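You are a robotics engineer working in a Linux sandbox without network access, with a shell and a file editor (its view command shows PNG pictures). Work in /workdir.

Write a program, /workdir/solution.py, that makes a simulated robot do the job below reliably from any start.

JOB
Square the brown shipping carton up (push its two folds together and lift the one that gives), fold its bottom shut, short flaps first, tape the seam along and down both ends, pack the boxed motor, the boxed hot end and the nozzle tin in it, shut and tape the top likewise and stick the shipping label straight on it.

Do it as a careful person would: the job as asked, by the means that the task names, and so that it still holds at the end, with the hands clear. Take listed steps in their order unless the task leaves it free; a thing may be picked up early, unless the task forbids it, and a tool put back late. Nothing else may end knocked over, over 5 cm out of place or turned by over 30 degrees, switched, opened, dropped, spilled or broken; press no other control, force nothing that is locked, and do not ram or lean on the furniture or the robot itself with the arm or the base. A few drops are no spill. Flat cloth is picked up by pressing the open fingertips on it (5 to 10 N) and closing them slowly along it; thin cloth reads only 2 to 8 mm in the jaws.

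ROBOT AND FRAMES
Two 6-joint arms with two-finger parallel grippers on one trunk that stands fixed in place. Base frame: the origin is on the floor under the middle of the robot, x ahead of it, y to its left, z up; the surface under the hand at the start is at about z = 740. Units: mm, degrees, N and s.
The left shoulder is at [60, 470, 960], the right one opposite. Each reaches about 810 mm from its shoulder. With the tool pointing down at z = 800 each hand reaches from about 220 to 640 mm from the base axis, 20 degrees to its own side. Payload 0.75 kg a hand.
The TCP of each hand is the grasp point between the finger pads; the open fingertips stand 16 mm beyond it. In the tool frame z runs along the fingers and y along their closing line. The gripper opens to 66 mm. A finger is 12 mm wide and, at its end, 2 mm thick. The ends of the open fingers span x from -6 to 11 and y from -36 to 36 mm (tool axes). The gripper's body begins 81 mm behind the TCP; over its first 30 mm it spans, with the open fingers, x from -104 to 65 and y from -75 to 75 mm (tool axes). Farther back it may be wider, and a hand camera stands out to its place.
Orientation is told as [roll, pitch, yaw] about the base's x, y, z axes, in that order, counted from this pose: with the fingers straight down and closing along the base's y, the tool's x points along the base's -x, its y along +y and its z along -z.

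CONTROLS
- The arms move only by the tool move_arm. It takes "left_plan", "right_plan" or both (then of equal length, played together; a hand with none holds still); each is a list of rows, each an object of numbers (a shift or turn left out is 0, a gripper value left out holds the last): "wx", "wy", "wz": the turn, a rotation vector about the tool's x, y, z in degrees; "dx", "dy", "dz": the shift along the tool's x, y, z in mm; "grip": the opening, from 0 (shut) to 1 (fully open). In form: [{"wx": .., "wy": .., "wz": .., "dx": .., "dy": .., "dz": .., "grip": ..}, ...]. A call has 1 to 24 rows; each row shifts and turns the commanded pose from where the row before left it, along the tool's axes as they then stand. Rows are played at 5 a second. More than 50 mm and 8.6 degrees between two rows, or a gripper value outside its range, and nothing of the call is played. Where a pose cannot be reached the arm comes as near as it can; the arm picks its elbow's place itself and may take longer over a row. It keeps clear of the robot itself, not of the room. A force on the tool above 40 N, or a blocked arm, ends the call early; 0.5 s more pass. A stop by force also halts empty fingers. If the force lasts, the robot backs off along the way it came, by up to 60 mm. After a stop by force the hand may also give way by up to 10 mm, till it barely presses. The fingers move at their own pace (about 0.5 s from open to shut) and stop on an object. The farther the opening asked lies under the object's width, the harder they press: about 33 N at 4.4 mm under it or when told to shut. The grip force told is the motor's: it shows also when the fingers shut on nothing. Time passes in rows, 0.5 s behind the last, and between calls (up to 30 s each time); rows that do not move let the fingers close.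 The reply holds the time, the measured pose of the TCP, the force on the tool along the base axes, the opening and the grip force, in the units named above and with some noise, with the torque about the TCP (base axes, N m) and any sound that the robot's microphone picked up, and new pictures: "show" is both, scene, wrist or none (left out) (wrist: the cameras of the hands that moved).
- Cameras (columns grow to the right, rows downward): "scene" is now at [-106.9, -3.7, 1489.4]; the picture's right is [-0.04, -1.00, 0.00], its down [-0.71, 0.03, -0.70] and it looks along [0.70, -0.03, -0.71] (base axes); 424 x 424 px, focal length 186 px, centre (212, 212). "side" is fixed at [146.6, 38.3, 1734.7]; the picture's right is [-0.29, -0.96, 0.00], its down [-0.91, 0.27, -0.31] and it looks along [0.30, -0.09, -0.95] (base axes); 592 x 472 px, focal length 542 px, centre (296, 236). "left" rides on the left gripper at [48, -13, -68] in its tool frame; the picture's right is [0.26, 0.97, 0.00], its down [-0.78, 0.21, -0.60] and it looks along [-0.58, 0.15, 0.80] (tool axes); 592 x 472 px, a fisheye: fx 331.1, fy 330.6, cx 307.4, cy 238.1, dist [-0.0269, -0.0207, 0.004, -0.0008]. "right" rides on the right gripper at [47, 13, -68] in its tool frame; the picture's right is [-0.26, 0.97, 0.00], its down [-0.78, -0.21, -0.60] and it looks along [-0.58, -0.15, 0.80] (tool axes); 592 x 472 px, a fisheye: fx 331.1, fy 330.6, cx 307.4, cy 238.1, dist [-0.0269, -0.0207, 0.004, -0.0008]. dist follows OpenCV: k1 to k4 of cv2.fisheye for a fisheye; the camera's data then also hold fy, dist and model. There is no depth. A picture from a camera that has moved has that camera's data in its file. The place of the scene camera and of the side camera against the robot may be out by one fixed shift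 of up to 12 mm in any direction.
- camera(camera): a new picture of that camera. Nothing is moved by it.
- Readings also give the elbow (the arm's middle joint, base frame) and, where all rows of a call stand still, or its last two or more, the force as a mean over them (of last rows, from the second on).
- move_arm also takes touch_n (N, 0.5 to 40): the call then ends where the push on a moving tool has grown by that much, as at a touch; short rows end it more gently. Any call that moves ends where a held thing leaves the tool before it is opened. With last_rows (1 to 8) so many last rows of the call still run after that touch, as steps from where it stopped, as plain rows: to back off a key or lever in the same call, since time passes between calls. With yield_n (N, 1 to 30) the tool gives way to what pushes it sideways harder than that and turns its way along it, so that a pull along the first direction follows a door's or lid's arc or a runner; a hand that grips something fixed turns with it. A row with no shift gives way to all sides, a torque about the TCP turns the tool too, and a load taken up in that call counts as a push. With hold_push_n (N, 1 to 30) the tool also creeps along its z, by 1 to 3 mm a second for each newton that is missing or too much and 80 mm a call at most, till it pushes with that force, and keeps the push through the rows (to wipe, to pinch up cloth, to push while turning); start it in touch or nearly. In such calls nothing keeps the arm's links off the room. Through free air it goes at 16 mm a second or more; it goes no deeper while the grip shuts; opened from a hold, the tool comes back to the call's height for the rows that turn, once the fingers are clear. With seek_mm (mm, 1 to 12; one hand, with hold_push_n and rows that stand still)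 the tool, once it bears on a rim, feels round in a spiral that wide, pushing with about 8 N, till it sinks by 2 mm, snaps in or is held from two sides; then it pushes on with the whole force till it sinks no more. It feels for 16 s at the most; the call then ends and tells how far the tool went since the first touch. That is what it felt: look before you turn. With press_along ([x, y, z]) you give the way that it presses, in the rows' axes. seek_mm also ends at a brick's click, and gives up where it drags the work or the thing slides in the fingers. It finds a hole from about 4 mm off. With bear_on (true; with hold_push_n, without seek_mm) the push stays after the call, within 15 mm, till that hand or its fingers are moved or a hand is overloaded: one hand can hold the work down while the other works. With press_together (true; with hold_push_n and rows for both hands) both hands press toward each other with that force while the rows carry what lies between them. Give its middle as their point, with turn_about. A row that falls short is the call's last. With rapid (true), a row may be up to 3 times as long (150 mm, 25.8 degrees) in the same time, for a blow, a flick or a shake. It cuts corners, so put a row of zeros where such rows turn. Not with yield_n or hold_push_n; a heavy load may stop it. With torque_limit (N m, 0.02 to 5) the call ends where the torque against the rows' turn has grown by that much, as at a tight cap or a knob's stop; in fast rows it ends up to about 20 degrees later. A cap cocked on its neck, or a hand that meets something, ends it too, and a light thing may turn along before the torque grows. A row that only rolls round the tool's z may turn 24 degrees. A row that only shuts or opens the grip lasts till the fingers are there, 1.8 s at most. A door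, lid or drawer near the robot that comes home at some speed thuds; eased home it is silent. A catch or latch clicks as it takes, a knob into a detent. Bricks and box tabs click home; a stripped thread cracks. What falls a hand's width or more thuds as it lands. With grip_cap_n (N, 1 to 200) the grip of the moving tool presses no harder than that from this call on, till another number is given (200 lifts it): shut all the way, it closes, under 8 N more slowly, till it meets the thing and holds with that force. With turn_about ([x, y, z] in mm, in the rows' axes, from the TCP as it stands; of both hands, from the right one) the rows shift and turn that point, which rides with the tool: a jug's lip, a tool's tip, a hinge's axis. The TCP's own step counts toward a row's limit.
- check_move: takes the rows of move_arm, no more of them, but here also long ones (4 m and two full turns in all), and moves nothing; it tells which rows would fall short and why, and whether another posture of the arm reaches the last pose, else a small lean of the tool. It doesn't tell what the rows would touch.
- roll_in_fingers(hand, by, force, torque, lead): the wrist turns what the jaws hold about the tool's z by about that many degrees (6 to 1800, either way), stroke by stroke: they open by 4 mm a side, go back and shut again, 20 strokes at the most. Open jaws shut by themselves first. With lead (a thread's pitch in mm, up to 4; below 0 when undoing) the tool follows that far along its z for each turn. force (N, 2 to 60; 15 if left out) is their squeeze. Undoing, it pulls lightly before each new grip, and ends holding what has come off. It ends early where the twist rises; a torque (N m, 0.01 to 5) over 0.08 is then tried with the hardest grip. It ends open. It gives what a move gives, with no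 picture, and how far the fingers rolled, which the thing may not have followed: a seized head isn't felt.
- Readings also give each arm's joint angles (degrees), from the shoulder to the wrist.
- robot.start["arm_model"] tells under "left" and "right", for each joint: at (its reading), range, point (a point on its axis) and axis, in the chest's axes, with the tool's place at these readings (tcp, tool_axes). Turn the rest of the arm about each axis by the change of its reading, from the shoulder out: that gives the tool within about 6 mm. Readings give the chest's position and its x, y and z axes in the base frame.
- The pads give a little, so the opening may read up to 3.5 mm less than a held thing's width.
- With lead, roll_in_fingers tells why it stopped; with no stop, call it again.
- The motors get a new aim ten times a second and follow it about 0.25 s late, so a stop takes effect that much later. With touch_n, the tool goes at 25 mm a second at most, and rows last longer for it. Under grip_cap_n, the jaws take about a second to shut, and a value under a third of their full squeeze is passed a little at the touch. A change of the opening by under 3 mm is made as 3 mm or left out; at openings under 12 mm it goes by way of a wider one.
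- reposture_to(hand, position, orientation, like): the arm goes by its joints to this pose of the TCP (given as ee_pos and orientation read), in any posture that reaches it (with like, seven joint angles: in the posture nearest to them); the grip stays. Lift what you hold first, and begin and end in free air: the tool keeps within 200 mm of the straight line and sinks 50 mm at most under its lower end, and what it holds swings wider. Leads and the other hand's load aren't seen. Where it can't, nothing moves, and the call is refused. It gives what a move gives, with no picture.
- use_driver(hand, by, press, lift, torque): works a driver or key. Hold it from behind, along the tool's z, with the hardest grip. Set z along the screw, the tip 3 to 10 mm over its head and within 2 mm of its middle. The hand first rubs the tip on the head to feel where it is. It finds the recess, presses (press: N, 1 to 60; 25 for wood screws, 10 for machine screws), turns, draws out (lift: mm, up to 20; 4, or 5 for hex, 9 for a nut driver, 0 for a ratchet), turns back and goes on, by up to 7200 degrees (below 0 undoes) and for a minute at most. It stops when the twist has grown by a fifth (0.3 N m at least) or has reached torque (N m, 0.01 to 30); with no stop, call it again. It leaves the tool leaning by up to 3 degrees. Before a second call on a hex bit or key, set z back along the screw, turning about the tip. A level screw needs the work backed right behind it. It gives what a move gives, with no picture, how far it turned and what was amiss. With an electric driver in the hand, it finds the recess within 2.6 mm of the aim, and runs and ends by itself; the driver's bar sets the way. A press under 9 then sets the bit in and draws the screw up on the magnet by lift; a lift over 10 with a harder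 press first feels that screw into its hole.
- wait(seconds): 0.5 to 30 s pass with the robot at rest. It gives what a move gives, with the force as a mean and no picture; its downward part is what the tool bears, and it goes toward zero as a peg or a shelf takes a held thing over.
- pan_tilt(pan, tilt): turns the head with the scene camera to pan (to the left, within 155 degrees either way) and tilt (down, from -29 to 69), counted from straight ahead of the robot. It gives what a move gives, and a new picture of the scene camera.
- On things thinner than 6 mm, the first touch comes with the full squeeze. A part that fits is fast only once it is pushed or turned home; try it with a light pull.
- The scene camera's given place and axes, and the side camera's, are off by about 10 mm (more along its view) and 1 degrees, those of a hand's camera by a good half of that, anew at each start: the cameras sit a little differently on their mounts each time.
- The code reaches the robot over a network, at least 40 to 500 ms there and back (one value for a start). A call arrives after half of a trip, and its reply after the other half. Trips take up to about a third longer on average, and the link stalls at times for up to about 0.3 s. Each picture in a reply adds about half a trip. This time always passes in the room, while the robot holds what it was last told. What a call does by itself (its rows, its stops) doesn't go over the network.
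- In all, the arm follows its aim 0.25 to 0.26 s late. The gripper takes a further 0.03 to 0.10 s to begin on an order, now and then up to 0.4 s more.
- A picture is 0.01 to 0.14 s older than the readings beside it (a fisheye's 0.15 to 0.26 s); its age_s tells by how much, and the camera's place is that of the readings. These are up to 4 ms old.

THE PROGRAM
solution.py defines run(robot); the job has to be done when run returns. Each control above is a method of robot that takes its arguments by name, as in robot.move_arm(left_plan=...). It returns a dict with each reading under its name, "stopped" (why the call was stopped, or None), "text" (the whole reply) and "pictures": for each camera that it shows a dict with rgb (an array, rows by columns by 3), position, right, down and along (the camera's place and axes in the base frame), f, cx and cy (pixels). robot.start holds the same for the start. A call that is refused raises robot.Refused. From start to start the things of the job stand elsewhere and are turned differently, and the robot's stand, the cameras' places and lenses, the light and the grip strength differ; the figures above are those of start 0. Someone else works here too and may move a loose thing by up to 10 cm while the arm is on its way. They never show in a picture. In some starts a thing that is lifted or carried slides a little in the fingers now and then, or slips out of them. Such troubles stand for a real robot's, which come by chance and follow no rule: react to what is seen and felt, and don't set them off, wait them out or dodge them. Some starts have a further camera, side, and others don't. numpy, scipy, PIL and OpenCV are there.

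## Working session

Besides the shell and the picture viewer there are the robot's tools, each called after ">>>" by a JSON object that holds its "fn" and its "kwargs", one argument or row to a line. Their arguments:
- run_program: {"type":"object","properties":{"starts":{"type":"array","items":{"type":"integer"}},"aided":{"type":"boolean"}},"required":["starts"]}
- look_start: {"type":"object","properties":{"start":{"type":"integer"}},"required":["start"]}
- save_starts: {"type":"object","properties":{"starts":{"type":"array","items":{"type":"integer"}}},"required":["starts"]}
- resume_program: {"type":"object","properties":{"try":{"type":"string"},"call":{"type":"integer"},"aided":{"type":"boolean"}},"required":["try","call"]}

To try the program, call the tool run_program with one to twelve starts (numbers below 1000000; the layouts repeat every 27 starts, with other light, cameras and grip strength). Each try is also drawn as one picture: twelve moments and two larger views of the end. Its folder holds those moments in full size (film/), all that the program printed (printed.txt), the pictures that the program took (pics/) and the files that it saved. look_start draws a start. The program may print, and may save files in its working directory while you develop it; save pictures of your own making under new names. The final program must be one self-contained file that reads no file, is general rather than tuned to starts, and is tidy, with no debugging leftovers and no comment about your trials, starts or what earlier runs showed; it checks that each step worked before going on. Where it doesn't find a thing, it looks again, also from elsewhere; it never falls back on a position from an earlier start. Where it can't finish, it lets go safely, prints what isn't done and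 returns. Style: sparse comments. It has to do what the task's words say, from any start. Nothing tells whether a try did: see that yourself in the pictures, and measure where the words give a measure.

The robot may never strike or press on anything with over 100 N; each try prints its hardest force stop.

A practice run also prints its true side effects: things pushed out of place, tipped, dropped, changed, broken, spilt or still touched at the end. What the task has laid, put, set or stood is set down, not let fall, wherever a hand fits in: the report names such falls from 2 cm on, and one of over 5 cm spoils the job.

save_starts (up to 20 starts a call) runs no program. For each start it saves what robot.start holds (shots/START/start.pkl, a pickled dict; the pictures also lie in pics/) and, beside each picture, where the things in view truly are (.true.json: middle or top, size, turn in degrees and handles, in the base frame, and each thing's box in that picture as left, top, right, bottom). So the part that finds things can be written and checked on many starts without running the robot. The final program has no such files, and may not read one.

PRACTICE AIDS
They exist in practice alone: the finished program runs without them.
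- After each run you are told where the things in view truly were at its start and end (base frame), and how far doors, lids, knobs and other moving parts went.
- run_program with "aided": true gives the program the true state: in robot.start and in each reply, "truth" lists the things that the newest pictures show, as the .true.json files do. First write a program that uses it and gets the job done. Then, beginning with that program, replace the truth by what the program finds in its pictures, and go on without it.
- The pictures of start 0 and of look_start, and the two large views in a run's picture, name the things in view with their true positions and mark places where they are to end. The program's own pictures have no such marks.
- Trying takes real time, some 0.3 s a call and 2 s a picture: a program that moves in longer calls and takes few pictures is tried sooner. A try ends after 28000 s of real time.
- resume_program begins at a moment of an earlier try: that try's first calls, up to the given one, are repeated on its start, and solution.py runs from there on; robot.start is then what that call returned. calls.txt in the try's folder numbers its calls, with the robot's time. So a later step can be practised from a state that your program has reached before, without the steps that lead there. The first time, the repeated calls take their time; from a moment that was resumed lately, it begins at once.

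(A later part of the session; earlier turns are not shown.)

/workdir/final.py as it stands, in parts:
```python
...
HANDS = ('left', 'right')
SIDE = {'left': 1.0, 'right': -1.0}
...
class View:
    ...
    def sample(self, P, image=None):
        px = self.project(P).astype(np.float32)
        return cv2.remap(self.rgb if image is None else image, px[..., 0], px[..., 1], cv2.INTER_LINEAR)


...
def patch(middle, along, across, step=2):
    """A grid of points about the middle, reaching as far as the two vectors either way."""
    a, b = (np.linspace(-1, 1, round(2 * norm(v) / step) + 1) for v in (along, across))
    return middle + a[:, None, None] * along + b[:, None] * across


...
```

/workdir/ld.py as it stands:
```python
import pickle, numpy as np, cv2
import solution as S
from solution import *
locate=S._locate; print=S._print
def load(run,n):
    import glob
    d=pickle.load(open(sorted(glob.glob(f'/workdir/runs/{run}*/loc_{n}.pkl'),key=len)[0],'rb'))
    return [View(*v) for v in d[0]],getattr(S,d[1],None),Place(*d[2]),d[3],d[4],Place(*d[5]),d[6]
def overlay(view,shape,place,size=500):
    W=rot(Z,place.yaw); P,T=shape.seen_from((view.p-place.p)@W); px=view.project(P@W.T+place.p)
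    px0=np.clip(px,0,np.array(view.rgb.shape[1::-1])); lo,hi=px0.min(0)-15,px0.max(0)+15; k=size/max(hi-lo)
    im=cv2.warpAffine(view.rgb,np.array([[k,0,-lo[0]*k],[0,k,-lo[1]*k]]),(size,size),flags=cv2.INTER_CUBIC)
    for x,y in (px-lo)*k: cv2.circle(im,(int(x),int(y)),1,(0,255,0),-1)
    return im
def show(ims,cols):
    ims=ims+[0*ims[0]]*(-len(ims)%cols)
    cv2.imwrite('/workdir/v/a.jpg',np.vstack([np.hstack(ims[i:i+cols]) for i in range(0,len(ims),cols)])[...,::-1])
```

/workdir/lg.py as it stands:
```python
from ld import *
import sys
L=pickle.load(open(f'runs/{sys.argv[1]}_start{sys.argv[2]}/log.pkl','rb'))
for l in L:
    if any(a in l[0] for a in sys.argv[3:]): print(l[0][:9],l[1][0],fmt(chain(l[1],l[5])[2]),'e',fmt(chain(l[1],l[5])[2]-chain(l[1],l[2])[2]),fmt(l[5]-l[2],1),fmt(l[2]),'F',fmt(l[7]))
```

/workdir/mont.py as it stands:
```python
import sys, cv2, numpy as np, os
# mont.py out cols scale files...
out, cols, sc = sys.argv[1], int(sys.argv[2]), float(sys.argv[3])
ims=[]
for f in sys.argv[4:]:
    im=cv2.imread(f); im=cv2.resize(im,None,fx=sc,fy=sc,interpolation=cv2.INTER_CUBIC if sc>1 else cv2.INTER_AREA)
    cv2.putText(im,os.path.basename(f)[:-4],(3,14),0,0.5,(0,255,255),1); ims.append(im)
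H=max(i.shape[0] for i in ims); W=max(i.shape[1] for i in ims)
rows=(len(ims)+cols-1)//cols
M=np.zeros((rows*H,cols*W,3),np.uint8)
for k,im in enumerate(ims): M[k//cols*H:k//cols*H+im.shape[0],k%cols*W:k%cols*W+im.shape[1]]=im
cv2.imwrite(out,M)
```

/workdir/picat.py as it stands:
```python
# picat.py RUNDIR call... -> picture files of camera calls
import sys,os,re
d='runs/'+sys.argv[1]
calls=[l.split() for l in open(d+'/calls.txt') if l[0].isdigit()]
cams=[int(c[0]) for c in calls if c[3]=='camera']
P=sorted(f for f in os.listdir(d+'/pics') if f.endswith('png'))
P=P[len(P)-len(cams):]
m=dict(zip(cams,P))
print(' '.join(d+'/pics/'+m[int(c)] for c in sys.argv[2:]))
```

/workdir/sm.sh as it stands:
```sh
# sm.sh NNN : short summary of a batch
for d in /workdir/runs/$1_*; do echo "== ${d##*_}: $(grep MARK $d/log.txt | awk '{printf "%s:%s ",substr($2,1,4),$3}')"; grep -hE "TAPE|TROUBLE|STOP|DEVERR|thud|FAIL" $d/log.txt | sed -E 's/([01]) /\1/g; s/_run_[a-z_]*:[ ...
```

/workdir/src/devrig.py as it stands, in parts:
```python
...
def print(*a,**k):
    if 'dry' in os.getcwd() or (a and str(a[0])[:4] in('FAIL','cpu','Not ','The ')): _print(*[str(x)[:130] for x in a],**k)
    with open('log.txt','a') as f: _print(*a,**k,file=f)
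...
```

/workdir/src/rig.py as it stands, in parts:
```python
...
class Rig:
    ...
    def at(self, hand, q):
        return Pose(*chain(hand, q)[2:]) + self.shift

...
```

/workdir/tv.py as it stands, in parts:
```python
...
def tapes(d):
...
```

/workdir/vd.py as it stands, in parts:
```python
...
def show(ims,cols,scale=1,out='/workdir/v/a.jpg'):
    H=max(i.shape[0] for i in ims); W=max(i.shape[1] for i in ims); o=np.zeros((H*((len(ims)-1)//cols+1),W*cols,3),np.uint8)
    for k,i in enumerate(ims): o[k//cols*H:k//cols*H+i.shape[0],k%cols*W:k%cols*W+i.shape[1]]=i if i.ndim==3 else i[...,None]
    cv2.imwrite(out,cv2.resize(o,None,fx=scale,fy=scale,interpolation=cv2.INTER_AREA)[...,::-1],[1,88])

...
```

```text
truly, at the end (base frame, mm): brown shipping carton middle [460.0, 16.0, 792.0], turned -89.0 degrees; boxed motor middle [344.0, 16.0, 766.0], turned -87.0 degrees; brown shipping carton inside top [383.0, 15.0, 748.0], turned -89.0 degrees; boxed hot end middle [424.0, 8.0, 762.0], turned -88.0 degrees; nozzle tin middle [381.0, 77.0, 759.0], turned -120.0 degrees; shipping label middle [381.0, -43.0, 845.0], turned -89.0 degrees; label feeder middle [411.0, -443.0, 791.0], turned -91.0 degrees; packing tool board middle [451.0, -376.0, 747.0], turned -91.0 degrees; order board middle [455.0, 356.0, 747.0], turned -112.0 degrees; red tape gun middle [454.0, -282.0, 783.0], turned 1.0 degrees; brown shipping carton left wall middle [382.0, 124.0, 792.0], turned to 87.4 degrees (shut 90.0, open 0.0); brown shipping carton left top flap middle [384.0, 86.0, 839.0], turned to 90.0 degrees (shut 90.0, open 0.0); brown shipping carton right wall middle [385.0, -100.0, 792.0], turned to 87.4 degrees (shut 90.0, open 0.0); brown shipping carton right top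 flap middle [383.0, -62.0, 839.0], turned to 90.0 degrees (shut 90.0, open 0.0); grey work t-shirt middle [522.0, 633.0, 784.0], its own corners (two of the hem, then the upper outer ends) [[428.0, 625.0, 743.0], [532.0, 651.0, 742.0], [441.0, 504.0, 752.0], [453.0, 692.0, 741.0]], the middle of its top edge [632.0, 601.0, 745.0], 12% lying open
truly, parts that move: brown shipping carton back bottom flap turns from 90 (shut) to 0 (open) degrees: 0 at the start, -24.1 to 90.4 on the way, 90 at the end; brown shipping carton back wall turns from 90 (shut) to 0 (open) degrees: 178 at the start, 45 to 178 on the way, 92.6 at the end; brown shipping carton front bottom flap turns from 90 (shut) to 0 (open) degrees: 0 at the start, -2.1 to 90.3 on the way, 90 at the end; brown shipping carton left bottom flap turns from 90 (shut) to 0 (open) degrees: 0 at the start, -2.5 to 155.1 on the way, 89.7 at the end; brown shipping carton left wall turns from 90 (shut) to 0 (open) degrees: 2 at the start, 2 to 135 on the way, 87.4 at the end; brown shipping carton back top flap turns from 90 (shut) to 0 (open) degrees: 0 at the start, -60.7 to 90.4 on the way, 90.2 at the end; brown shipping carton front top flap turns from 90 (shut) to 0 (open) degrees: 0 at the start, -63.8 to 90.4 on the way, 90.3 at the end; brown shipping carton left top flap turns from 90 (shut) to 0 (open) degrees: 0 at the start, -1.2 to 152.3 on the way, 90 at the end
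The carton is packed, taped and labelled.
cpu 201

start 176: the program ran to its end; ended at 1440 s after 606 calls; force stops 0; side effects: none; picture: runs/111_start176/film.png
truly, at the start (base frame, mm): boxed motor middle [517.0, 320.0, 775.0], turned -85.0 degrees; brown shipping carton inside top [410.0, 114.0, 818.0], turned -109.0 degrees; boxed hot end middle [425.0, 319.0, 769.0], turned -94.0 degrees; nozzle tin middle [335.0, 315.0, 766.0], turned -90.0 degrees; shipping label middle [440.0, -424.0, 829.0], turned -82.0 degrees; brown shipping carton back bottom flap middle [319.0, -13.0, 751.0], turned to 0.0 degrees (shut 90.0, open 0.0); brown shipping carton back wall middle [403.0, -42.0, 751.0], turned to 178.0 degrees (shut 90.0, open 0.0); brown shipping carton back top flap middle [486.0, -72.0, 751.0], turned to 0.0 degrees (shut 90.0, open 0.0); red tape gun middle [481.0, -268.0, 783.0], turned 10.0 degrees; brown shipping carton front bottom flap middle [369.0, 128.0, 742.0], turned to 0.0 degrees (shut 90.0, open 0.0); order board middle [427.0, 319.0, 747.0], turned -90.0 degrees; brown shipping carton left bottom flap middle [384.0, 160.0, 748.0], turned to 0.0 degrees (shut 90.0, open 0.0); brown shipping carton left wall middle [464.0, 132.0, 748.0], turned to 2.0 degrees (shut 90.0, open 0.0); brown shipping carton front top flap middle [536.0, 69.0, 742.0], turned to 0.0 degrees (shut 90.0, open 0.0); brown shipping carton left top flap middle [544.0, 104.0, 748.0], turned to 0.0 degrees (shut 90.0, open 0.0); packing tool board middle [495.0, -348.0, 747.0], turned -82.0 degrees
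truly, at the end (base frame, mm): brown shipping carton middle [465.0, 21.0, 792.0], turned -88.0 degrees; boxed motor middle [346.0, 12.0, 766.0], turned -88.0 degrees; brown shipping carton inside top [388.0, 18.0, 748.0], turned -88.0 degrees; boxed hot end middle [429.0, 8.0, 762.0], turned -86.0 degrees; nozzle tin middle [387.0, 78.0, 759.0], turned -99.0 degrees; shipping label middle [386.0, -39.0, 845.0], turned -88.0 degrees; label feeder middle [466.0, -421.0, 791.0], turned -82.0 degrees; order board middle [427.0, 319.0, 747.0], turned -90.0 degrees; packing tool board middle [495.0, -348.0, 747.0], turned -82.0 degrees; red tape gun middle [478.0, -252.0, 783.0], turned 10.0 degrees; brown shipping carton left wall middle [384.0, 127.0, 792.0], turned to 87.4 degrees (shut 90.0, open 0.0); brown shipping carton left top flap middle [387.0, 89.0, 839.0], turned to 90.0 degrees (shut 90.0, open 0.0); brown shipping carton right wall middle [393.0, -97.0, 792.0], turned to 87.4 degrees (shut 90.0, open 0.0); brown shipping carton right top flap middle [390.0, -58.0, 839.0], turned to 90.0 degrees (shut 90.0, open 0.0); grey work t-shirt middle [522.0, 632.0, 784.0], its own corners (two of the hem, then the upper outer ends) [[428.0, 624.0, 743.0], [532.0, 651.0, 742.0], [441.0, 504.0, 752.0], [453.0, 692.0, 741.0]], the middle of its top edge [632.0, 600.0, 745.0], 12% lying open
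truly, parts that move: brown shipping carton back bottom flap turns from 90 (shut) to 0 (open) degrees: 0 at the start, -24.7 to 90.3 on the way, 90 at the end; brown shipping carton back wall turns from 90 (shut) to 0 (open) degrees: 178 at the start, 45 to 178 on the way, 92.6 at the end; brown shipping carton back top flap turns from 90 (shut) to 0 (open) degrees: 0 at the start, -59.2 to 90.4 on the way, 90.2 at the end; brown shipping carton front bottom flap turns from 90 (shut) to 0 (open) degrees: 0 at the start, -2.2 to 90.3 on the way, 90 at the end; brown shipping carton left bottom flap turns from 90 (shut) to 0 (open) degrees: 0 at the start, -2 to 155.7 on the way, 89.7 at the end; brown shipping carton left wall turns from 90 (shut) to 0 (open) degrees: 2 at the start, 2 to 135 on the way, 87.4 at the end; brown shipping carton front top flap turns from 90 (shut) to 0 (open) degrees: 0 at the start, -63.2 to 90.4 on the way, 90.3 at the end; brown shipping carton left top flap turns from 90 (shut) to 0 (open) degrees: 0 at the start, -1.2 to 152.1 on the way, 90 at the end
The carton is packed, taped and labelled.
cpu 202

start 178: the program ran to its end; ended at 1477 s after 613 calls; force stops 0; side effects: none; picture: runs/111_start178/film.png
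truly, at the start (base frame, mm): brown shipping carton middle [471.0, 92.0, 742.0], turned -92.0 degrees; boxed motor middle [564.0, 334.0, 775.0], turned -77.0 degrees; brown shipping carton inside top [427.0, 94.0, 818.0], turned -92.0 degrees; boxed hot end middle [473.0, 322.0, 769.0], turned -86.0 degrees; nozzle tin middle [384.0, 305.0, 766.0], turned -82.0 degrees; shipping label middle [435.0, -420.0, 829.0], turned -88.0 degrees; brown shipping carton back bottom flap middle [378.0, -55.0, 751.0], turned to 0.0 degrees (shut 90.0, open 0.0); brown shipping carton back wall middle [466.0, -58.0, 751.0], turned to 178.0 degrees (shut 90.0, open 0.0); brown shipping carton front bottom flap middle [382.0, 95.0, 742.0], turned to 0.0 degrees (shut 90.0, open 0.0); brown shipping carton left bottom flap middle [387.0, 130.0, 748.0], turned to 0.0 degrees (shut 90.0, open 0.0); brown shipping carton back top flap middle [555.0, -60.0, 751.0], turned to 0.0 degrees (shut 90.0, open 0.0); brown shipping carton left wall middle [472.0, 127.0, 748.0], turned to 2.0 degrees (shut 90.0, open 0.0); red tape gun middle [492.0, -269.0, 783.0], turned 4.0 degrees; brown shipping carton front top flap middle [560.0, 89.0, 742.0], turned to 0.0 degrees (shut 90.0, open 0.0); order board middle [475.0, 322.0, 747.0], turned -82.0 degrees; brown shipping carton left top flap middle [557.0, 125.0, 748.0], turned to 0.0 degrees (shut 90.0, open 0.0)
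truly, at the end (base frame, mm): brown shipping carton middle [471.0, 18.0, 792.0], turned -88.0 degrees; boxed motor middle [348.0, 9.0, 766.0], turned -87.0 degrees; brown shipping carton inside top [394.0, 15.0, 748.0], turned -88.0 degrees; boxed hot end middle [433.0, 5.0, 762.0], turned -89.0 degrees; nozzle tin middle [392.0, 81.0, 759.0], turned -90.0 degrees; shipping label middle [393.0, -45.0, 845.0], turned -88.0 degrees; label feeder middle [461.0, -419.0, 791.0], turned -88.0 degrees; order board middle [474.0, 322.0, 747.0], turned -82.0 degrees; packing tool board middle [498.0, -350.0, 747.0], turned -88.0 degrees; red tape gun middle [487.0, -252.0, 783.0], turned 4.0 degrees; brown shipping carton left wall middle [390.0, 124.0, 792.0], turned to 87.5 degrees (shut 90.0, open 0.0); brown shipping carton left top flap middle [393.0, 86.0, 839.0], turned to 89.9 degrees (shut 90.0, open 0.0); brown shipping carton right wall middle [398.0, -100.0, 792.0], turned to 87.5 degrees (shut 90.0, open 0.0); brown shipping carton right top flap middle [395.0, -61.0, 839.0], turned to 90.0 degrees (shut 90.0, open 0.0); grey work t-shirt middle [522.0, 633.0, 784.0], its own corners (two of the hem, then the upper outer ends) [[428.0, 625.0, 743.0], [532.0, 651.0, 742.0], [441.0, 504.0, 752.0], [453.0, 692.0, 741.0]], the middle of its top edge [632.0, 601.0, 745.0], 12% lying open
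truly, parts that move: brown shipping carton back bottom flap turns from 90 (shut) to 0 (open) degrees: 0 at the start, -23.9 to 90.4 on the way, 90 at the end; brown shipping carton back wall turns from 90 (shut) to 0 (open) degrees: 178 at the start, 45 to 178 on the way, 92.5 at the end; brown shipping carton front bottom flap turns from 90 (shut) to 0 (open) degrees: 0 at the start, -3.6 to 90.3 on the way, 90 at the end; brown shipping carton left bottom flap turns from 90 (shut) to 0 (open) degrees: 0 at the start, -0.9 to 155.5 on the way, 89.7 at the end; brown shipping carton back top flap turns from 90 (shut) to 0 (open) degrees: 0 at the start, -55.1 to 90.4 on the way, 90.2 at the end; brown shipping carton left wall turns from 90 (shut) to 0 (open) degrees: 2 at the start, 2 to 135 on the way, 87.5 at the end; brown shipping carton front top flap turns from 90 (shut) to 0 (open) degrees: 0 at the start, -61 to 90.4 on the way, 90.3 at the end; brown shipping carton left top flap turns from 90 (shut) to 0 (open) degrees: 0 at the start, -1 to 152.1 on the way, 89.9 at the end
The carton is packed, taped and labelled.
cpu 201

start 180: the program ran to its end; ended at 1405 s after 603 calls; force stops 0; side effects: none; picture: runs/111_start180/film.png
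truly, at the start (base frame, mm): brown shipping carton middle [396.0, 52.0, 742.0], turned -72.0 degrees; boxed motor middle [566.0, 328.0, 775.0], turned -83.0 degrees; brown shipping carton inside top [354.0, 38.0, 818.0], turned -72.0 degrees; boxed hot end middle [474.0, 325.0, 769.0], turned -92.0 degrees; nozzle tin middle [384.0, 318.0, 766.0], turned -88.0 degrees; shipping label middle [403.0, -439.0, 829.0], turned -92.0 degrees; brown shipping carton back bottom flap middle [358.0, -118.0, 751.0], turned to 0.0 degrees (shut 90.0, open 0.0); brown shipping carton back wall middle [443.0, -91.0, 751.0], turned to 178.0 degrees (shut 90.0, open 0.0); brown shipping carton front bottom flap middle [312.0, 25.0, 742.0], turned to 0.0 degrees (shut 90.0, open 0.0); brown shipping carton left bottom flap middle [305.0, 59.0, 748.0], turned to 0.0 degrees (shut 90.0, open 0.0); brown shipping carton back top flap middle [527.0, -63.0, 751.0], turned to 0.0 degrees (shut 90.0, open 0.0); brown shipping carton left wall middle [386.0, 85.0, 748.0], turned to 2.0 degrees (shut 90.0, open 0.0); order board middle [476.0, 325.0, 747.0], turned -88.0 degrees; red tape gun middle [470.0, -292.0, 783.0], turned 0.0 degrees; brown shipping carton front top flap middle [481.0, 79.0, 742.0], turned to 0.0 degrees (shut 90.0, open 0.0); brown shipping carton left top flap middle [466.0, 112.0, 748.0], turned to 0.0 degrees (shut 90.0, open 0.0)
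truly, at the end (base frame, mm): brown shipping carton middle [470.0, 19.0, 792.0], turned -88.0 degrees; boxed motor middle [353.0, 10.0, 766.0], turned -87.0 degrees; brown shipping carton inside top [393.0, 16.0, 748.0], turned -88.0 degrees; boxed hot end middle [433.0, 7.0, 762.0], turned -88.0 degrees; nozzle tin middle [392.0, 79.0, 759.0], turned -97.0 degrees; shipping label middle [394.0, -44.0, 845.0], turned -89.0 degrees; label feeder middle [429.0, -439.0, 791.0], turned -92.0 degrees; packing tool board middle [470.0, -373.0, 747.0], turned -92.0 degrees; red tape gun middle [467.0, -276.0, 783.0], turned 0.0 degrees; order board middle [476.0, 325.0, 747.0], turned -88.0 degrees; brown shipping carton left wall middle [389.0, 124.0, 792.0], turned to 87.5 degrees (shut 90.0, open 0.0); brown shipping carton left top flap middle [392.0, 86.0, 839.0], turned to 90.0 degrees (shut 90.0, open 0.0); brown shipping carton right wall middle [397.0, -99.0, 792.0], turned to 87.5 degrees (shut 90.0, open 0.0); brown shipping carton right top flap middle [395.0, -61.0, 839.0], turned to 90.0 degrees (shut 90.0, open 0.0); grey work t-shirt middle [522.0, 632.0, 784.0], its own corners (two of the hem, then the upper outer ends) [[428.0, 624.0, 743.0], [532.0, 651.0, 742.0], [441.0, 504.0, 752.0], [453.0, 692.0, 741.0]], the middle of its top edge [632.0, 600.0, 745.0], 12% lying open
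truly, parts that move: brown shipping carton back bottom flap turns from 90 (shut) to 0 (open) degrees: 0 at the start, -24.7 to 90.3 on the way, 90 at the end; brown shipping carton back wall turns from 90 (shut) to 0 (open) degrees: 178 at the start, 45 to 178 on the way, 92.5 at the end; brown shipping carton front bottom flap turns from 90 (shut) to 0 (open) degrees: 0 at the start, -3 to 90.3 on the way, 90 at the end; brown shipping carton left bottom flap turns from 90 (shut) to 0 (open) degrees: 0 at the start, -1.3 to 155.4 on the way, 89.7 at the end; brown shipping carton back top flap turns from 90 (shut) to 0 (open) degrees: 0 at the start, -60.3 to 90.3 on the way, 90.2 at the end; brown shipping carton left wall turns from 90 (shut) to 0 (open) degrees: 2 at the start, 2 to 135 on the way, 87.5 at the end; brown shipping carton front top flap turns from 90 (shut) to 0 (open) degrees: 0 at the start, -58.8 to 90.4 on the way, 90.3 at the end; brown shipping carton left top flap turns from 90 (shut) to 0 (open) degrees: 0 at the start, -1.3 to 152 on the way, 90 at the end
The carton is packed, taped and labelled.
cpu 202

start 181: the program ran to its end; ended at 1253 s after 596 calls; force stops 0; side effects: none; picture: runs/111_start181/film.png
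truly, at the start (base frame, mm): boxed motor middle [539.0, 332.0, 775.0], turned -86.0 degrees; brown shipping carton inside top [427.0, 62.0, 818.0], turned -86.0 degrees; boxed hot end middle [447.0, 334.0, 769.0], turned -95.0 degrees; nozzle tin middle [357.0, 332.0, 766.0], turned -91.0 degrees; shipping label middle [403.0, -419.0, 829.0], turned -94.0 degrees; brown shipping carton back bottom flap middle [393.0, -90.0, 751.0], turned to 0.0 degrees (shut 90.0, open 0.0); brown shipping carton front bottom flap middle [383.0, 60.0, 742.0], turned to 0.0 degrees (shut 90.0, open 0.0); brown shipping carton left bottom flap middle [384.0, 95.0, 748.0], turned to 0.0 degrees (shut 90.0, open 0.0); brown shipping carton back wall middle [481.0, -84.0, 751.0], turned to 178.0 degrees (shut 90.0, open 0.0); brown shipping carton left wall middle [469.0, 100.0, 748.0], turned to 2.0 degrees (shut 90.0, open 0.0); brown shipping carton back top flap middle [570.0, -78.0, 751.0], turned to 0.0 degrees (shut 90.0, open 0.0); brown shipping carton front top flap middle [560.0, 71.0, 742.0], turned to 0.0 degrees (shut 90.0, open 0.0); brown shipping carton left top flap middle [554.0, 106.0, 748.0], turned to 0.0 degrees (shut 90.0, open 0.0); red tape gun middle [475.0, -274.0, 783.0], turned -2.0 degrees; order board middle [449.0, 334.0, 747.0], turned -91.0 degrees; packing tool board middle [472.0, -355.0, 747.0], turned -94.0 degrees
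truly, at the end (base frame, mm): brown shipping carton middle [468.0, 20.0, 792.0], turned -87.0 degrees; boxed motor middle [348.0, 12.0, 766.0], turned -87.0 degrees; brown shipping carton inside top [391.0, 16.0, 748.0], turned -87.0 degrees; boxed hot end middle [430.0, 9.0, 762.0], turned -88.0 degrees; nozzle tin middle [388.0, 81.0, 759.0], turned -98.0 degrees; shipping label middle [393.0, -44.0, 845.0], turned -86.0 degrees; label feeder middle [429.0, -420.0, 791.0], turned -94.0 degrees; order board middle [449.0, 334.0, 747.0], turned -91.0 degrees; packing tool board middle [472.0, -355.0, 747.0], turned -94.0 degrees; red tape gun middle [471.0, -259.0, 783.0], turned -2.0 degrees; brown shipping carton left wall middle [385.0, 124.0, 792.0], turned to 87.4 degrees (shut 90.0, open 0.0); brown shipping carton left top flap middle [389.0, 86.0, 839.0], turned to 90.0 degrees (shut 90.0, open 0.0); brown shipping carton right wall middle [398.0, -99.0, 792.0], turned to 87.4 degrees (shut 90.0, open 0.0); brown shipping carton right top flap middle [394.0, -61.0, 839.0], turned to 90.0 degrees (shut 90.0, open 0.0); grey work t-shirt middle [522.0, 632.0, 784.0], its own corners (two of the hem, then the upper outer ends) [[428.0, 624.0, 743.0], [532.0, 651.0, 742.0], [441.0, 504.0, 752.0], [453.0, 692.0, 741.0]], the middle of its top edge [632.0, 600.0, 745.0], 12% lying open
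truly, parts that move: brown shipping carton back bottom flap turns from 90 (shut) to 0 (open) degrees: 0 at the start, -23.8 to 90.4 on the way, 90 at the end; brown shipping carton front bottom flap turns from 90 (shut) to 0 (open) degrees: 0 at the start, -2.6 to 90.3 on the way, 90 at the end; brown shipping carton left bottom flap turns from 90 (shut) to 0 (open) degrees: 0 at the start, -0.3 to 154.8 on the way, 89.7 at the end; brown shipping carton back wall turns from 90 (shut) to 0 (open) degrees: 178 at the start, 45 to 178 on the way, 92.6 at the end; brown shipping carton left wall turns from 90 (shut) to 0 (open) degrees: 2 at the start, 2 to 135 on the way, 87.4 at the end; brown shipping carton back top flap turns from 90 (shut) to 0 (open) degrees: 0 at the start, -60.9 to 90.4 on the way, 90.2 at the end; brown shipping carton front top flap turns from 90 (shut) to 0 (open) degrees: 0 at the start, -62.4 to 90.4 on the way, 90.3 at the end; brown shipping carton left top flap turns from 90 (shut) to 0 (open) degrees: 0 at the start, -1.3 to 151.6 on the way, 90 at the end
The carton is packed, taped and labelled.
cpu 201
```

```bash
cd /workdir; cp final.py final_111.py; sh sm.sh 111 10; for d in runs/111_*; do echo "${d##*start}: $(grep -a "swz" $d/log.txt | sed -e 's/.*swz//' -e 's/ w \([0-9.]*\) .*//' | tr '\n' ' ')"; done; grep -ah TEXT runs/111_*/log.txt | sed -E 's/[0-9.-]+/N/g' | sort | uniq -c | sort -rn | head
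```

```text
== start156: surv:15 slid:36 open:72 squa:83 fold:144 tape:267 lay_:297 turn:312 pack:402 fold:468 tape:556 end:623 
TROUBLE 174 the tape gun does not sit well in the hand ['tape_seam:1215', 'tape_once:1199', 'gauge_gun:1142']
TROUBLE 178 the right hand cannot reach [ 560. -151. 1219.] ['let_go:843', '<lambda>:406', 'reach:398']
TAPE True
TAPE True
== start157: surv:15 slid:36 open:72 squa:84 fold:143 tape:234 lay_:266 turn:281 pack:380 fold:448 tape:538 end:604 
TAPE True
TAPE True
== start159: surv:15 slid:36 open:71 squa:84 fold:150 tape:235 lay_:265 turn:280 pack:378 fold:443 tape:688 end:755 
TAPE True
TAPE False
TAPE False
TAPE True
== start160: surv:15 slid:36 open:72 squa:83 fold:140 tape:229 lay_:259 turn:276 pack:369 fold:429 tape:507 end:574 
TAPE True
TAPE True
== start161: surv:15 slid:36 open:77 squa:89 fold:158 tape:248 lay_:280 turn:296 pack:391 fold:463 tape:544 end:611 
STOP 138 stopped in row 1(left hand): the held thing left the tool; the commanded pose is now the measu
TAPE True
TAPE True
== start164: surv:15 slid:36 open:75 squa:87 fold:150 tape:241 lay_:272 turn:287 pack:383 fold:445 tape:530 end:603 
TAPE True
TAPE True
== start176: surv:15 slid:36 slid:47 open:87 squa:100 fold:163 tape:253 lay_:284 turn:301 pack:399 fold:459 tape:538 end:606 
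TAPE True
TAPE True
== start178: surv:15 slid:37 open:73 squa:86 fold:157 tape:240 lay_:272 turn:290 pack:390 fold:459 tape:540 end:613 
TAPE True
TAPE True
== start180: surv:15 slid:35 open:71 squa:83 fold:144 tape:235 lay_:267 turn:282 pack:381 fold:449 tape:537 end:603 
TAPE True
TAPE True
== start181: surv:15 slid:37 open:73 squa:84 fold:160 tape:241 lay_:273 turn:291 pack:388 fold:455 tape:535 end:596 
TAPE True
TAPE True
156: [-87 7 18] [-66 -0 11] [135 1 -10] [126 10 -71] [178 7 -71] [-87 6 21] [-64 -4 11] [137 8 -7] [128 16 -64] [179 7 -72] 
157: [-89 19 14] [-70 14 12] [132 10 -10] [125 15 -68] [176 12 -73] [-86 3 18] [-64 -6 11] [131 5 -6] [131 -11 -69] [185 -13 -71] 
159: [-91 15 14] [-75 12 12] [134 10 -12] [125 16 -67] [175 11 -73] [-121 -2 6] [-127 -12 -30] [-10 26 12] [-77 39 12] [-33 33 13] [-86 14 21] [-63 10 12] [139 20 1] [122 21 5] [166 14 -53] [-87 5 16] [-63 -2 11] [133 11 -8] [128 11 -64] [171 6 -73] 
160: [-85 4 18] [-65 -0 11] [133 -8 -8] [126 -6 -63] [178 -11 -68] [-84 4 17] [-64 -2 11] [135 4 -7] [129 -9 -66] [181 -12 -68] 
161: [-89 3 19] [-65 -0 11] [129 2 -3] [127 1 -67] [179 0 -67] [-89 -1 20] [-62 -5 11] [132 7 -5] [131 -16 -71] [174 -1 -67] 
164: [-85 -0 24] [-62 -3 11] [135 -3 -7] [129 -11 -64] [184 -14 -66] [-87 -3 20] [-60 -6 11] [134 5 -4] [129 -11 -65] [183 -12 -67] 
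176: [-90 5 20] [-67 -1 11] [128 -0 -3] [125 5 -63] [174 3 -65] [-86 -4 15] [-68 -6 11] [133 -2 -12] [127 -14 -68] [180 -15 -71] 
178: [-88 2 19] [-64 1 11] [136 6 -12] [124 13 -70] [172 8 -70] [-89 10 16] [-67 8 12] [136 14 -10] [129 13 -68] [181 7 -72] 
180: [-88 7 17] [-67 -2 11] [132 5 -5] [125 13 -61] [173 9 -67] [-89 3 20] [-68 -3 11] [132 10 -5] [127 15 -62] [174 12 -70] 
181: [-85 9 19] [-70 4 11] [131 1 -6] [127 -2 -68] [179 -5 -71] [-89 10 18] [-71 11 12] [134 12 -1] [122 19 5] [161 8 -57] 
     40   TEXT N heard: rip
     32   TEXT N heard: rip, rip
     22   TEXT N heard: snap
     19   TEXT N heard: rip, rip, rip, rip
     10   TEXT N heard: rip, snap, rip, rip
      8   TEXT N heard: rip, rip, snap, rip
      5   TEXT N heard: rip, rip, rip
      1   TEXT N heard: snap, rip
      1   TEXT N heard: rip, snap, rip, rip, rip
      1   TEXT N heard: rip, rip, snap, rip, rip
```

View /workdir/runs/111_start160/film.png

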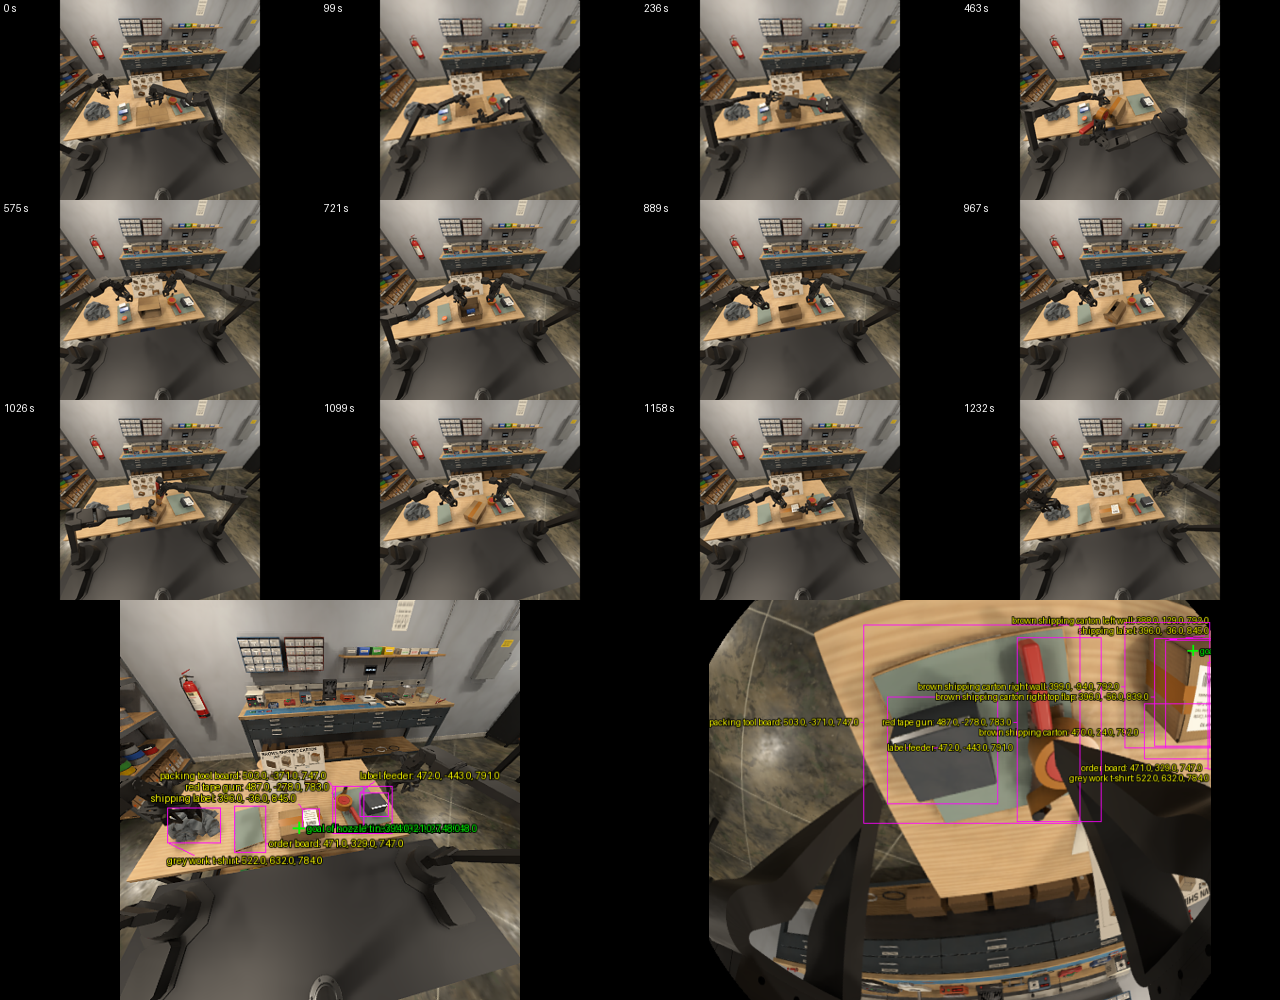

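```bash
cd /workdir; cat tv.py; ./py tv.py 111; for s in 181 159; do grep -a "swz" runs/111_start$s/log.txt | cut -c1-140 | tail -n +6; done
```

```text
# tape views from runs: tapes(run) -> list of (carton, top, views(2 far + 2 ends))
from ld import *
import glob,os,json,re
def camfiles(d):
    calls=[l.split() for l in open(d+'/calls.txt') if l[0].isdigit()]
    cams=[int(c[0]) for c in calls if c[3]=='camera']
    P=sorted((f for f in os.listdir(d+'/pics') if f.endswith('png')),key=lambda f:int(f.split('_')[0]))
    return dict(zip(cams,[d+'/pics/'+f for f in P[len(P)-len(cams):]]))
def tapes(d):
    L=[l for l in pickle.load(open(d+'/log.pkl','rb')) if l[0]=='seam_is_taped']
    M=pickle.load(open(sorted(glob.glob(d+'/mark_*.pkl'),key=lambda f:int(f.split('_')[-1][:-4]))[-1],'rb'))
    cf=camfiles(d); out=[]; last=None; k=0
    for line in open(d+'/log.txt'):
        if ' SEE ' in line: last=int(line.split()[0][1:])
        if line.startswith('TAPE'):
            views,model,g,a,kw,f,T=load(os.path.basename(d)+'/' [:0],last) if 0 else (lambda p:([View(*v) for v in p[0]],p[1],0,0,0,Place(*p[5]),p[6]))(pickle.load(open(d+f'/loc_{last}.pkl','rb')))
            nxt=[c for c in cf if c>last][:2]; ends=[]
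            for c,l in zip(nxt,L[2*k:2*k+2]):
                h=l[1]; pic=json.load(open(cf[c][:-3]+'json')); pic['rgb']=cv2.imread(cf[c])[...,::-1].copy(); v=View(pic)
                p,R=corrected(v,h,l[5]-M['zero'][h],M['zero'][h],M['mount'][h]); ends.append(View(pic,p+M['shift'],R,M['masks'][h]))
            k+=1; out.append((os.path.basename(d)+f':{last}',f,179. if model=='upside_down' else 105.,views[:2],ends))
    return out
if __name__=='__main__':
    import sys
    ims=[]
    for d in sorted(glob.glob(f'runs/{sys.argv[1]}_*')):
        seen=set()
        for name,c,top,far,ends in tapes(d):
            if top in seen: continue
            seen.add(top); row=[]
            for h,v in zip(HANDS,ends):
                P=patch(c.at(-113.5*SIDE[h],0,top-35),-45*Z,75*c.across,1); row.append(v.sample(P))
            im=np.hstack(row); cv2.putText(im,name[9:],(2,10),0,.4,(255,255,0)); im[[10,50,70],::8]=255; ims.append(np.pad(im,((1,1),(2,2),(0,0))))
    show(ims,4)
 gun t47 sk-0 reach[170 -38 19] F[3 3 -10] q3=88 swz[-89 10 18] w 21.7 499
 gun t45 sk-0 reach[169 -38 19] F[5 2 12] q3=94 swz[-71 11 12] w 21.7 501
 gun t40 sk-1 reach[165 -35 20] F[1 -8 -2] q3=50 swz[134 12 -1] w 21.7 507
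 gun t37 sk-2 reach[165 -35 20] F[-9 -3 11] q3=49 swz[122 19 5] w 22.0 509
 gun t37 sk1 reach[166 -36 20] F[-0 19 -8] q3=59 swz[161 8 -57] w 22.0 511
 gun t34 sk-9 reach[171 -27 13] F[4 1 -8] q3=96 swz[-121 -2 6] w 23.7 496
 gun t36 sk-9 reach[175 -29 13] F[15 3 -7] q3=104 swz[-127 -12 -30] w 23.7 498
 gun t40 sk-8 reach[183 -34 15] F[2 -12 1] q3=66 swz[-10 26 12] w 23.4 504
 gun t37 sk-10 reach[184 -35 14] F[-2 -9 8] q3=66 swz[-77 39 12] w 23.9 506
 gun t35 sk-15 reach[183 -33 14] F[0 12 3] q3=72 swz[-33 33 13] w 25.7 508
 gun t39 sk-1 reach[168 -28 10] F[5 2 -9] q3=96 swz[-86 14 21] w 21.8 586
 gun t36 sk-1 reach[170 -28 10] F[6 3 13] q3=103 swz[-63 10 12] w 21.8 588
 gun t32 sk-2 reach[174 -35 11] F[3 -15 -3] q3=64 swz[139 20 1] w 21.8 594
 gun t26 sk-3 reach[173 -35 10] F[-8 -3 9] q3=64 swz[122 21 5] w 22.1 596
 gun t28 sk-0 reach[174 -33 10] F[-2 18 -10] q3=72 swz[166 14 -53] w 21.8 598
 gun t44 sk-1 reach[171 -29 12] F[3 3 -8] q3=87 swz[-87 5 16] w 21.8 654
 gun t41 sk-0 reach[172 -29 11] F[6 2 15] q3=96 swz[-63 -2 11] w 21.8 656
 gun t41 sk-2 reach[178 -36 13] F[3 -12 -2] q3=59 swz[133 11 -8] w 21.8 662
 gun t38 sk4 reach[179 -34 12] F[-6 -8 -1] q3=60 swz[128 11 -64] w 23.1 664
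 gun t39 sk5 reach[178 -32 12] F[-2 15 -9] q3=67 swz[171 6 -73] w 23.1 666
```

View /workdir/v/a.jpg

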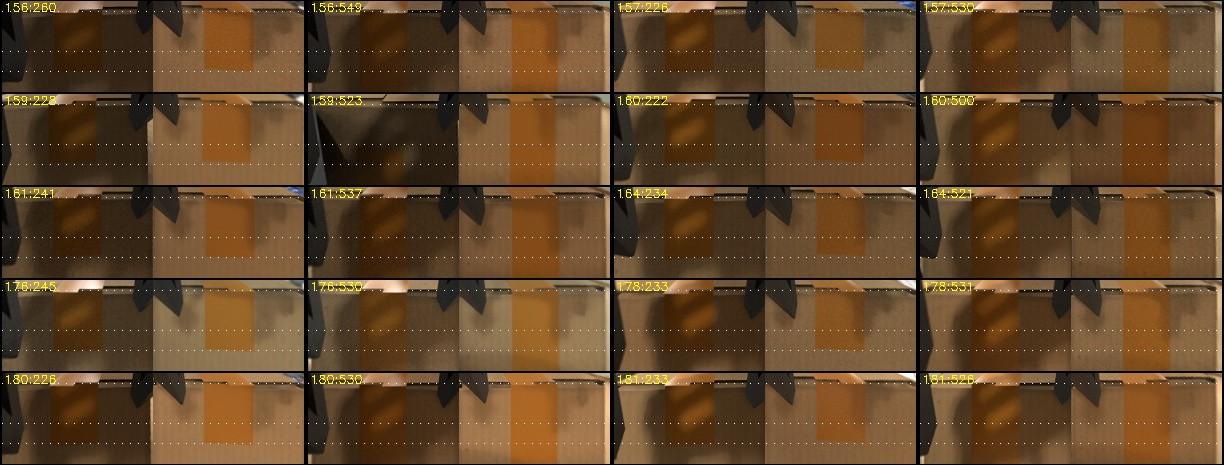

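```bash
cd /workdir; cat > /tmp/z.py <<'EOF'
from tv import *
ims=[]
for s in (156,164,180,181,176,159):
    T=tapes(f'runs/111_start{s}'); name,c,top,far,ends=T[-1]; row=[]
    for h,v in zip(HANDS,ends):
        P=patch(c.at(-113.5*SIDE[h],0,top-48),-57*Z,40*c.across,0.4); im=v.sample(P).astype(np.float32)
        im=np.clip(im*170/np.percentile(im[...,0],85),0,255).astype(np.uint8); row.append(im)
    im=np.hstack(row).copy(); cv2.putText(im,name[9:],(2,12),0,.45,(255,255,0))
    for d in (0,20,40,60,80): im[int((d+9)/0.4),::14]=255
    ims.append(np.pad(im,((1,1),(2,2),(0,0))))
show(ims,3)
EOF
cp /tmp/z.py z.py; ./py z.py
```

```text
(no output)
```

View /workdir/v/a.jpg

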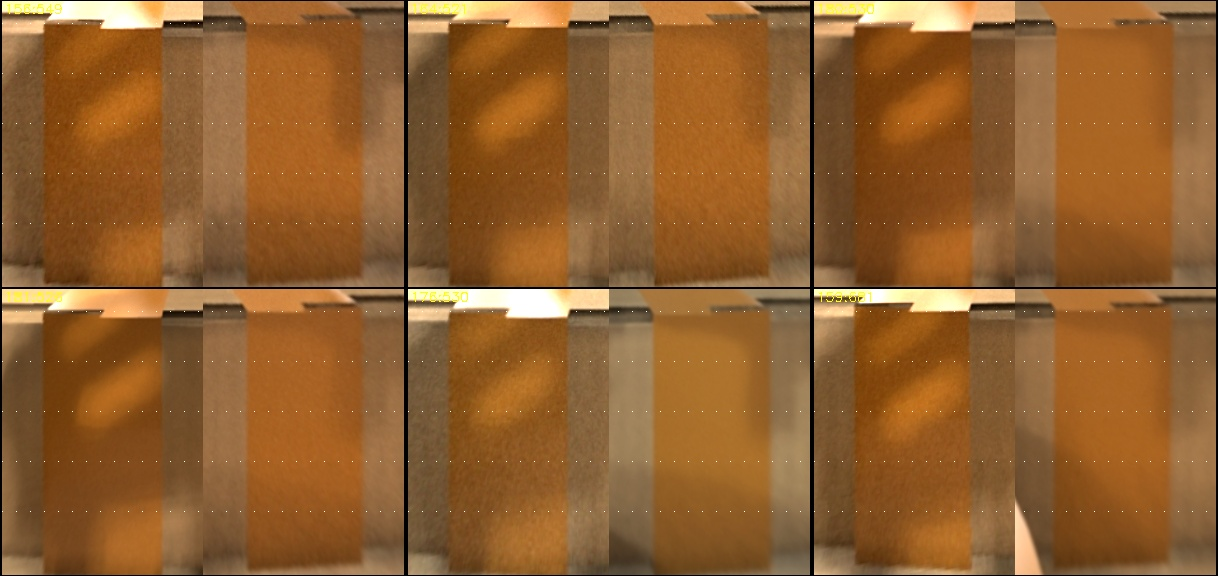

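```bash
cd /workdir; grep -a -E "^#(16[0-9]|17[0-9]|18[0-9]|19[0-9]|20[0-9]) SEE (gun|held)" runs/111_start156/log.txt; grep -a -E "^#(4[4-9][0-9]|5[0-2][0-9]) SEE|TEXT (49|50)" runs/111_start159/log.txt | cut -c1-200; ./py lg.py 111 159 run_tape roll | sed -n 17,34p; cat > z.py <<'EOF'
from ld import *
T=pickle.load(open('runs/111_start159/states.pkl','rb'))
print([ (k,pickle.loads(v)[0]) for k,v in T.items() if 484<k<500])
EOF
./py z.py; F=$(./py picat.py 111_start159 496 498 504); ./py mont.py v/a.jpg 3 1.2 $F
```

```text
#163 SEE gun_sha [409 -273 742] -7 [] m0.82
#166 SEE gun_sha [413 -271 741] -5 [] m0.79
#174 SEE held_gu [-22 -10 -1] -15 [] m0.38
#192 SEE gun_sha [406 -258 742] -8 [] m0.56
#197 SEE gun_sha [405 -258 741] -7 [] m0.72
#200 SEE gun_sha [405 -260 741] -6 [] m0.81
#208 SEE held_gu [-19 12 -2] 2 [] m0.35
#443 SEE upright [403 -37 740] -48 [92 48 89 49 86] m0.41 T  bb=90 bt=48 ft=48 lb=90 lt=89 rt=89 a=88 c[409 -40 792] l-48/-0 hz1.00
#453 SEE upright [394 -40 740] -39 [93 47 89 49 83] m0.40 T  bb=90 bt=47 ft=48 lb=90 lt=89 rt=89 a=88 c[400 -44 792] l-38/-0 hz1.00
#456 SEE gun_sha [345 -291 742] 4 [] m0.62
#460 SEE gun_sha [345 -293 742] 4 [] m0.78
#463 SEE gun_sha [345 -275 742] -0 [] m0.83
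#471 SEE held_gu [-18 14 0] -1 [] m0.34
#481 SEE held_gu [-20 12 0] 3 [] m0.32
#484 SEE upright [395 -41 740] -38 [93 47 89 49 83] m0.42 T  bt=47 ft=48 lt=89 rb=90 rt=89 a=88 c[400 -44 792] l-38/0 hz1.00
  TEXT 494 heard: rip, rip, snap, rip, rip
  TEXT 497 heard: rip, rip
  TEXT 501 heard: rip
  TEXT 502 heard: rip
  TEXT 509 heard: rip
#523 SEE upright [301 46 740] -43 [93 90 90 90 90] m0.35 T  bt=90 fb=90 ft=90 lb=90 lt=90 rt=90 a=87 c[306 44 792] l-42/-0 hz1.00
run_tape l [351 0 857] e [6 -6 26] [-0.1 -2.3 -0.3 -1.6 -0.2 0.9] [64 32 95 -33 28 52] F [-5 7 25]
roll r [556 -172 948] e [-3 -3 -8] [-0.2 0.2 0.9 0.4 -0.0 -0.4] [21 24 97 79 30 -88] F [0 2 -1]
roll r [514 -134 1027] e [4 -3 -7] [-0.4 0.8 -0.1 -0.2 -0.2 -0.5] [29 13 97 59 28 -63] F [4 1 -8]
roll r [467 -101 993] e [24 -22 -3] [-3.3 0.6 -0.2 -0.8 -0.5 -5.4] [45 11 104 13 11 -24] F [15 3 -7]
run_tape l [432 18 881] e [1 2 0] [-0.2 -0.0 -0.3 -1.3 0.3 1.1] [37 37 87 72 45 -105] F [-7 4 2]
run_tape l [433 19 856] e [8 -6 33] [-0.2 -2.7 -0.6 1.4 0.4 0.7] [37 42 88 75 43 -111] F [-4 4 24]
roll r [190 142 952] e [-2 1 2] [0.3 0.1 -0.6 -0.0 0.3 -0.8] [95 47 67 -84 67 45] F [2 -12 1]
roll r [246 132 917] e [-7 7 15] [0.7 -0.4 -0.9 -1.7 0.5 -5.1] [89 52 67 -87 67 45] F [-2 -9 8]
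roll r [218 136 957] e [9 1 15] [-0.6 -0.5 -0.7 -1.8 0.8 -8.5] [92 42 73 -79 57 57] F [0 12 3]
roll r [291 50 1046] e [-0 2 -8] [-0.1 0.9 -0.1 0.5 -0.4 -0.3] [72 11 95 -47 24 55] F [0 4 -9]
run_tape l [432 20 917] e [1 3 -4] [-0.3 0.2 0.1 -0.6 0.1 1.1] [37 33 85 67 47 -98] F [-0 -0 -6]
roll r [504 -119 1062] e [0 -1 -2] [-0.2 0.1 0.2 0.9 -0.1 -0.5] [33 10 94 43 24 -51] F [-9 -4 -6]
run_tape l [351 -5 957] e [0 0 2] [-0.0 -0.4 0.3 -0.2 -0.4 0.2] [63 22 87 -22 41 38] F [-2 2 2]
run_tape l [351 -3 912] e [-0 3 -2] [-0.0 -0.2 0.7 -0.5 -0.2 0.5] [63 25 90 -25 35 42] F [1 -1 4]
run_tape l [349 -2 858] e [3 -8 26] [0.2 -2.4 -0.4 -1.0 -0.2 0.7] [63 32 95 -32 28 50] F [-6 8 25]
roll r [556 -175 944] e [-2 -2 -10] [-0.1 0.6 0.6 0.5 0.0 -0.7] [21 23 97 77 30 -87] F [0 1 0]
roll r [509 -132 1034] e [-1 2 2] [0.3 -0.1 -0.2 0.0 -0.1 0.1] [29 13 97 57 28 -60] F [5 2 -9]
roll r [452 -83 1034] e [9 -1 41] [-0.7 -2.9 -1.1 0.8 -1.6 -2.1] [45 11 104 8 12 -19] F [6 3 13]
[(485, 'run_tape'), (486, 'run_tape'), (487, 'settle'), (488, 'settle'), (489, 'settle'), (490, 'run_tape'), (491, 'roll'), (492, 'settle'), (493, 'settle'), (495, 'roll'), (497, 'roll'), (499, 'run_tape')]
```

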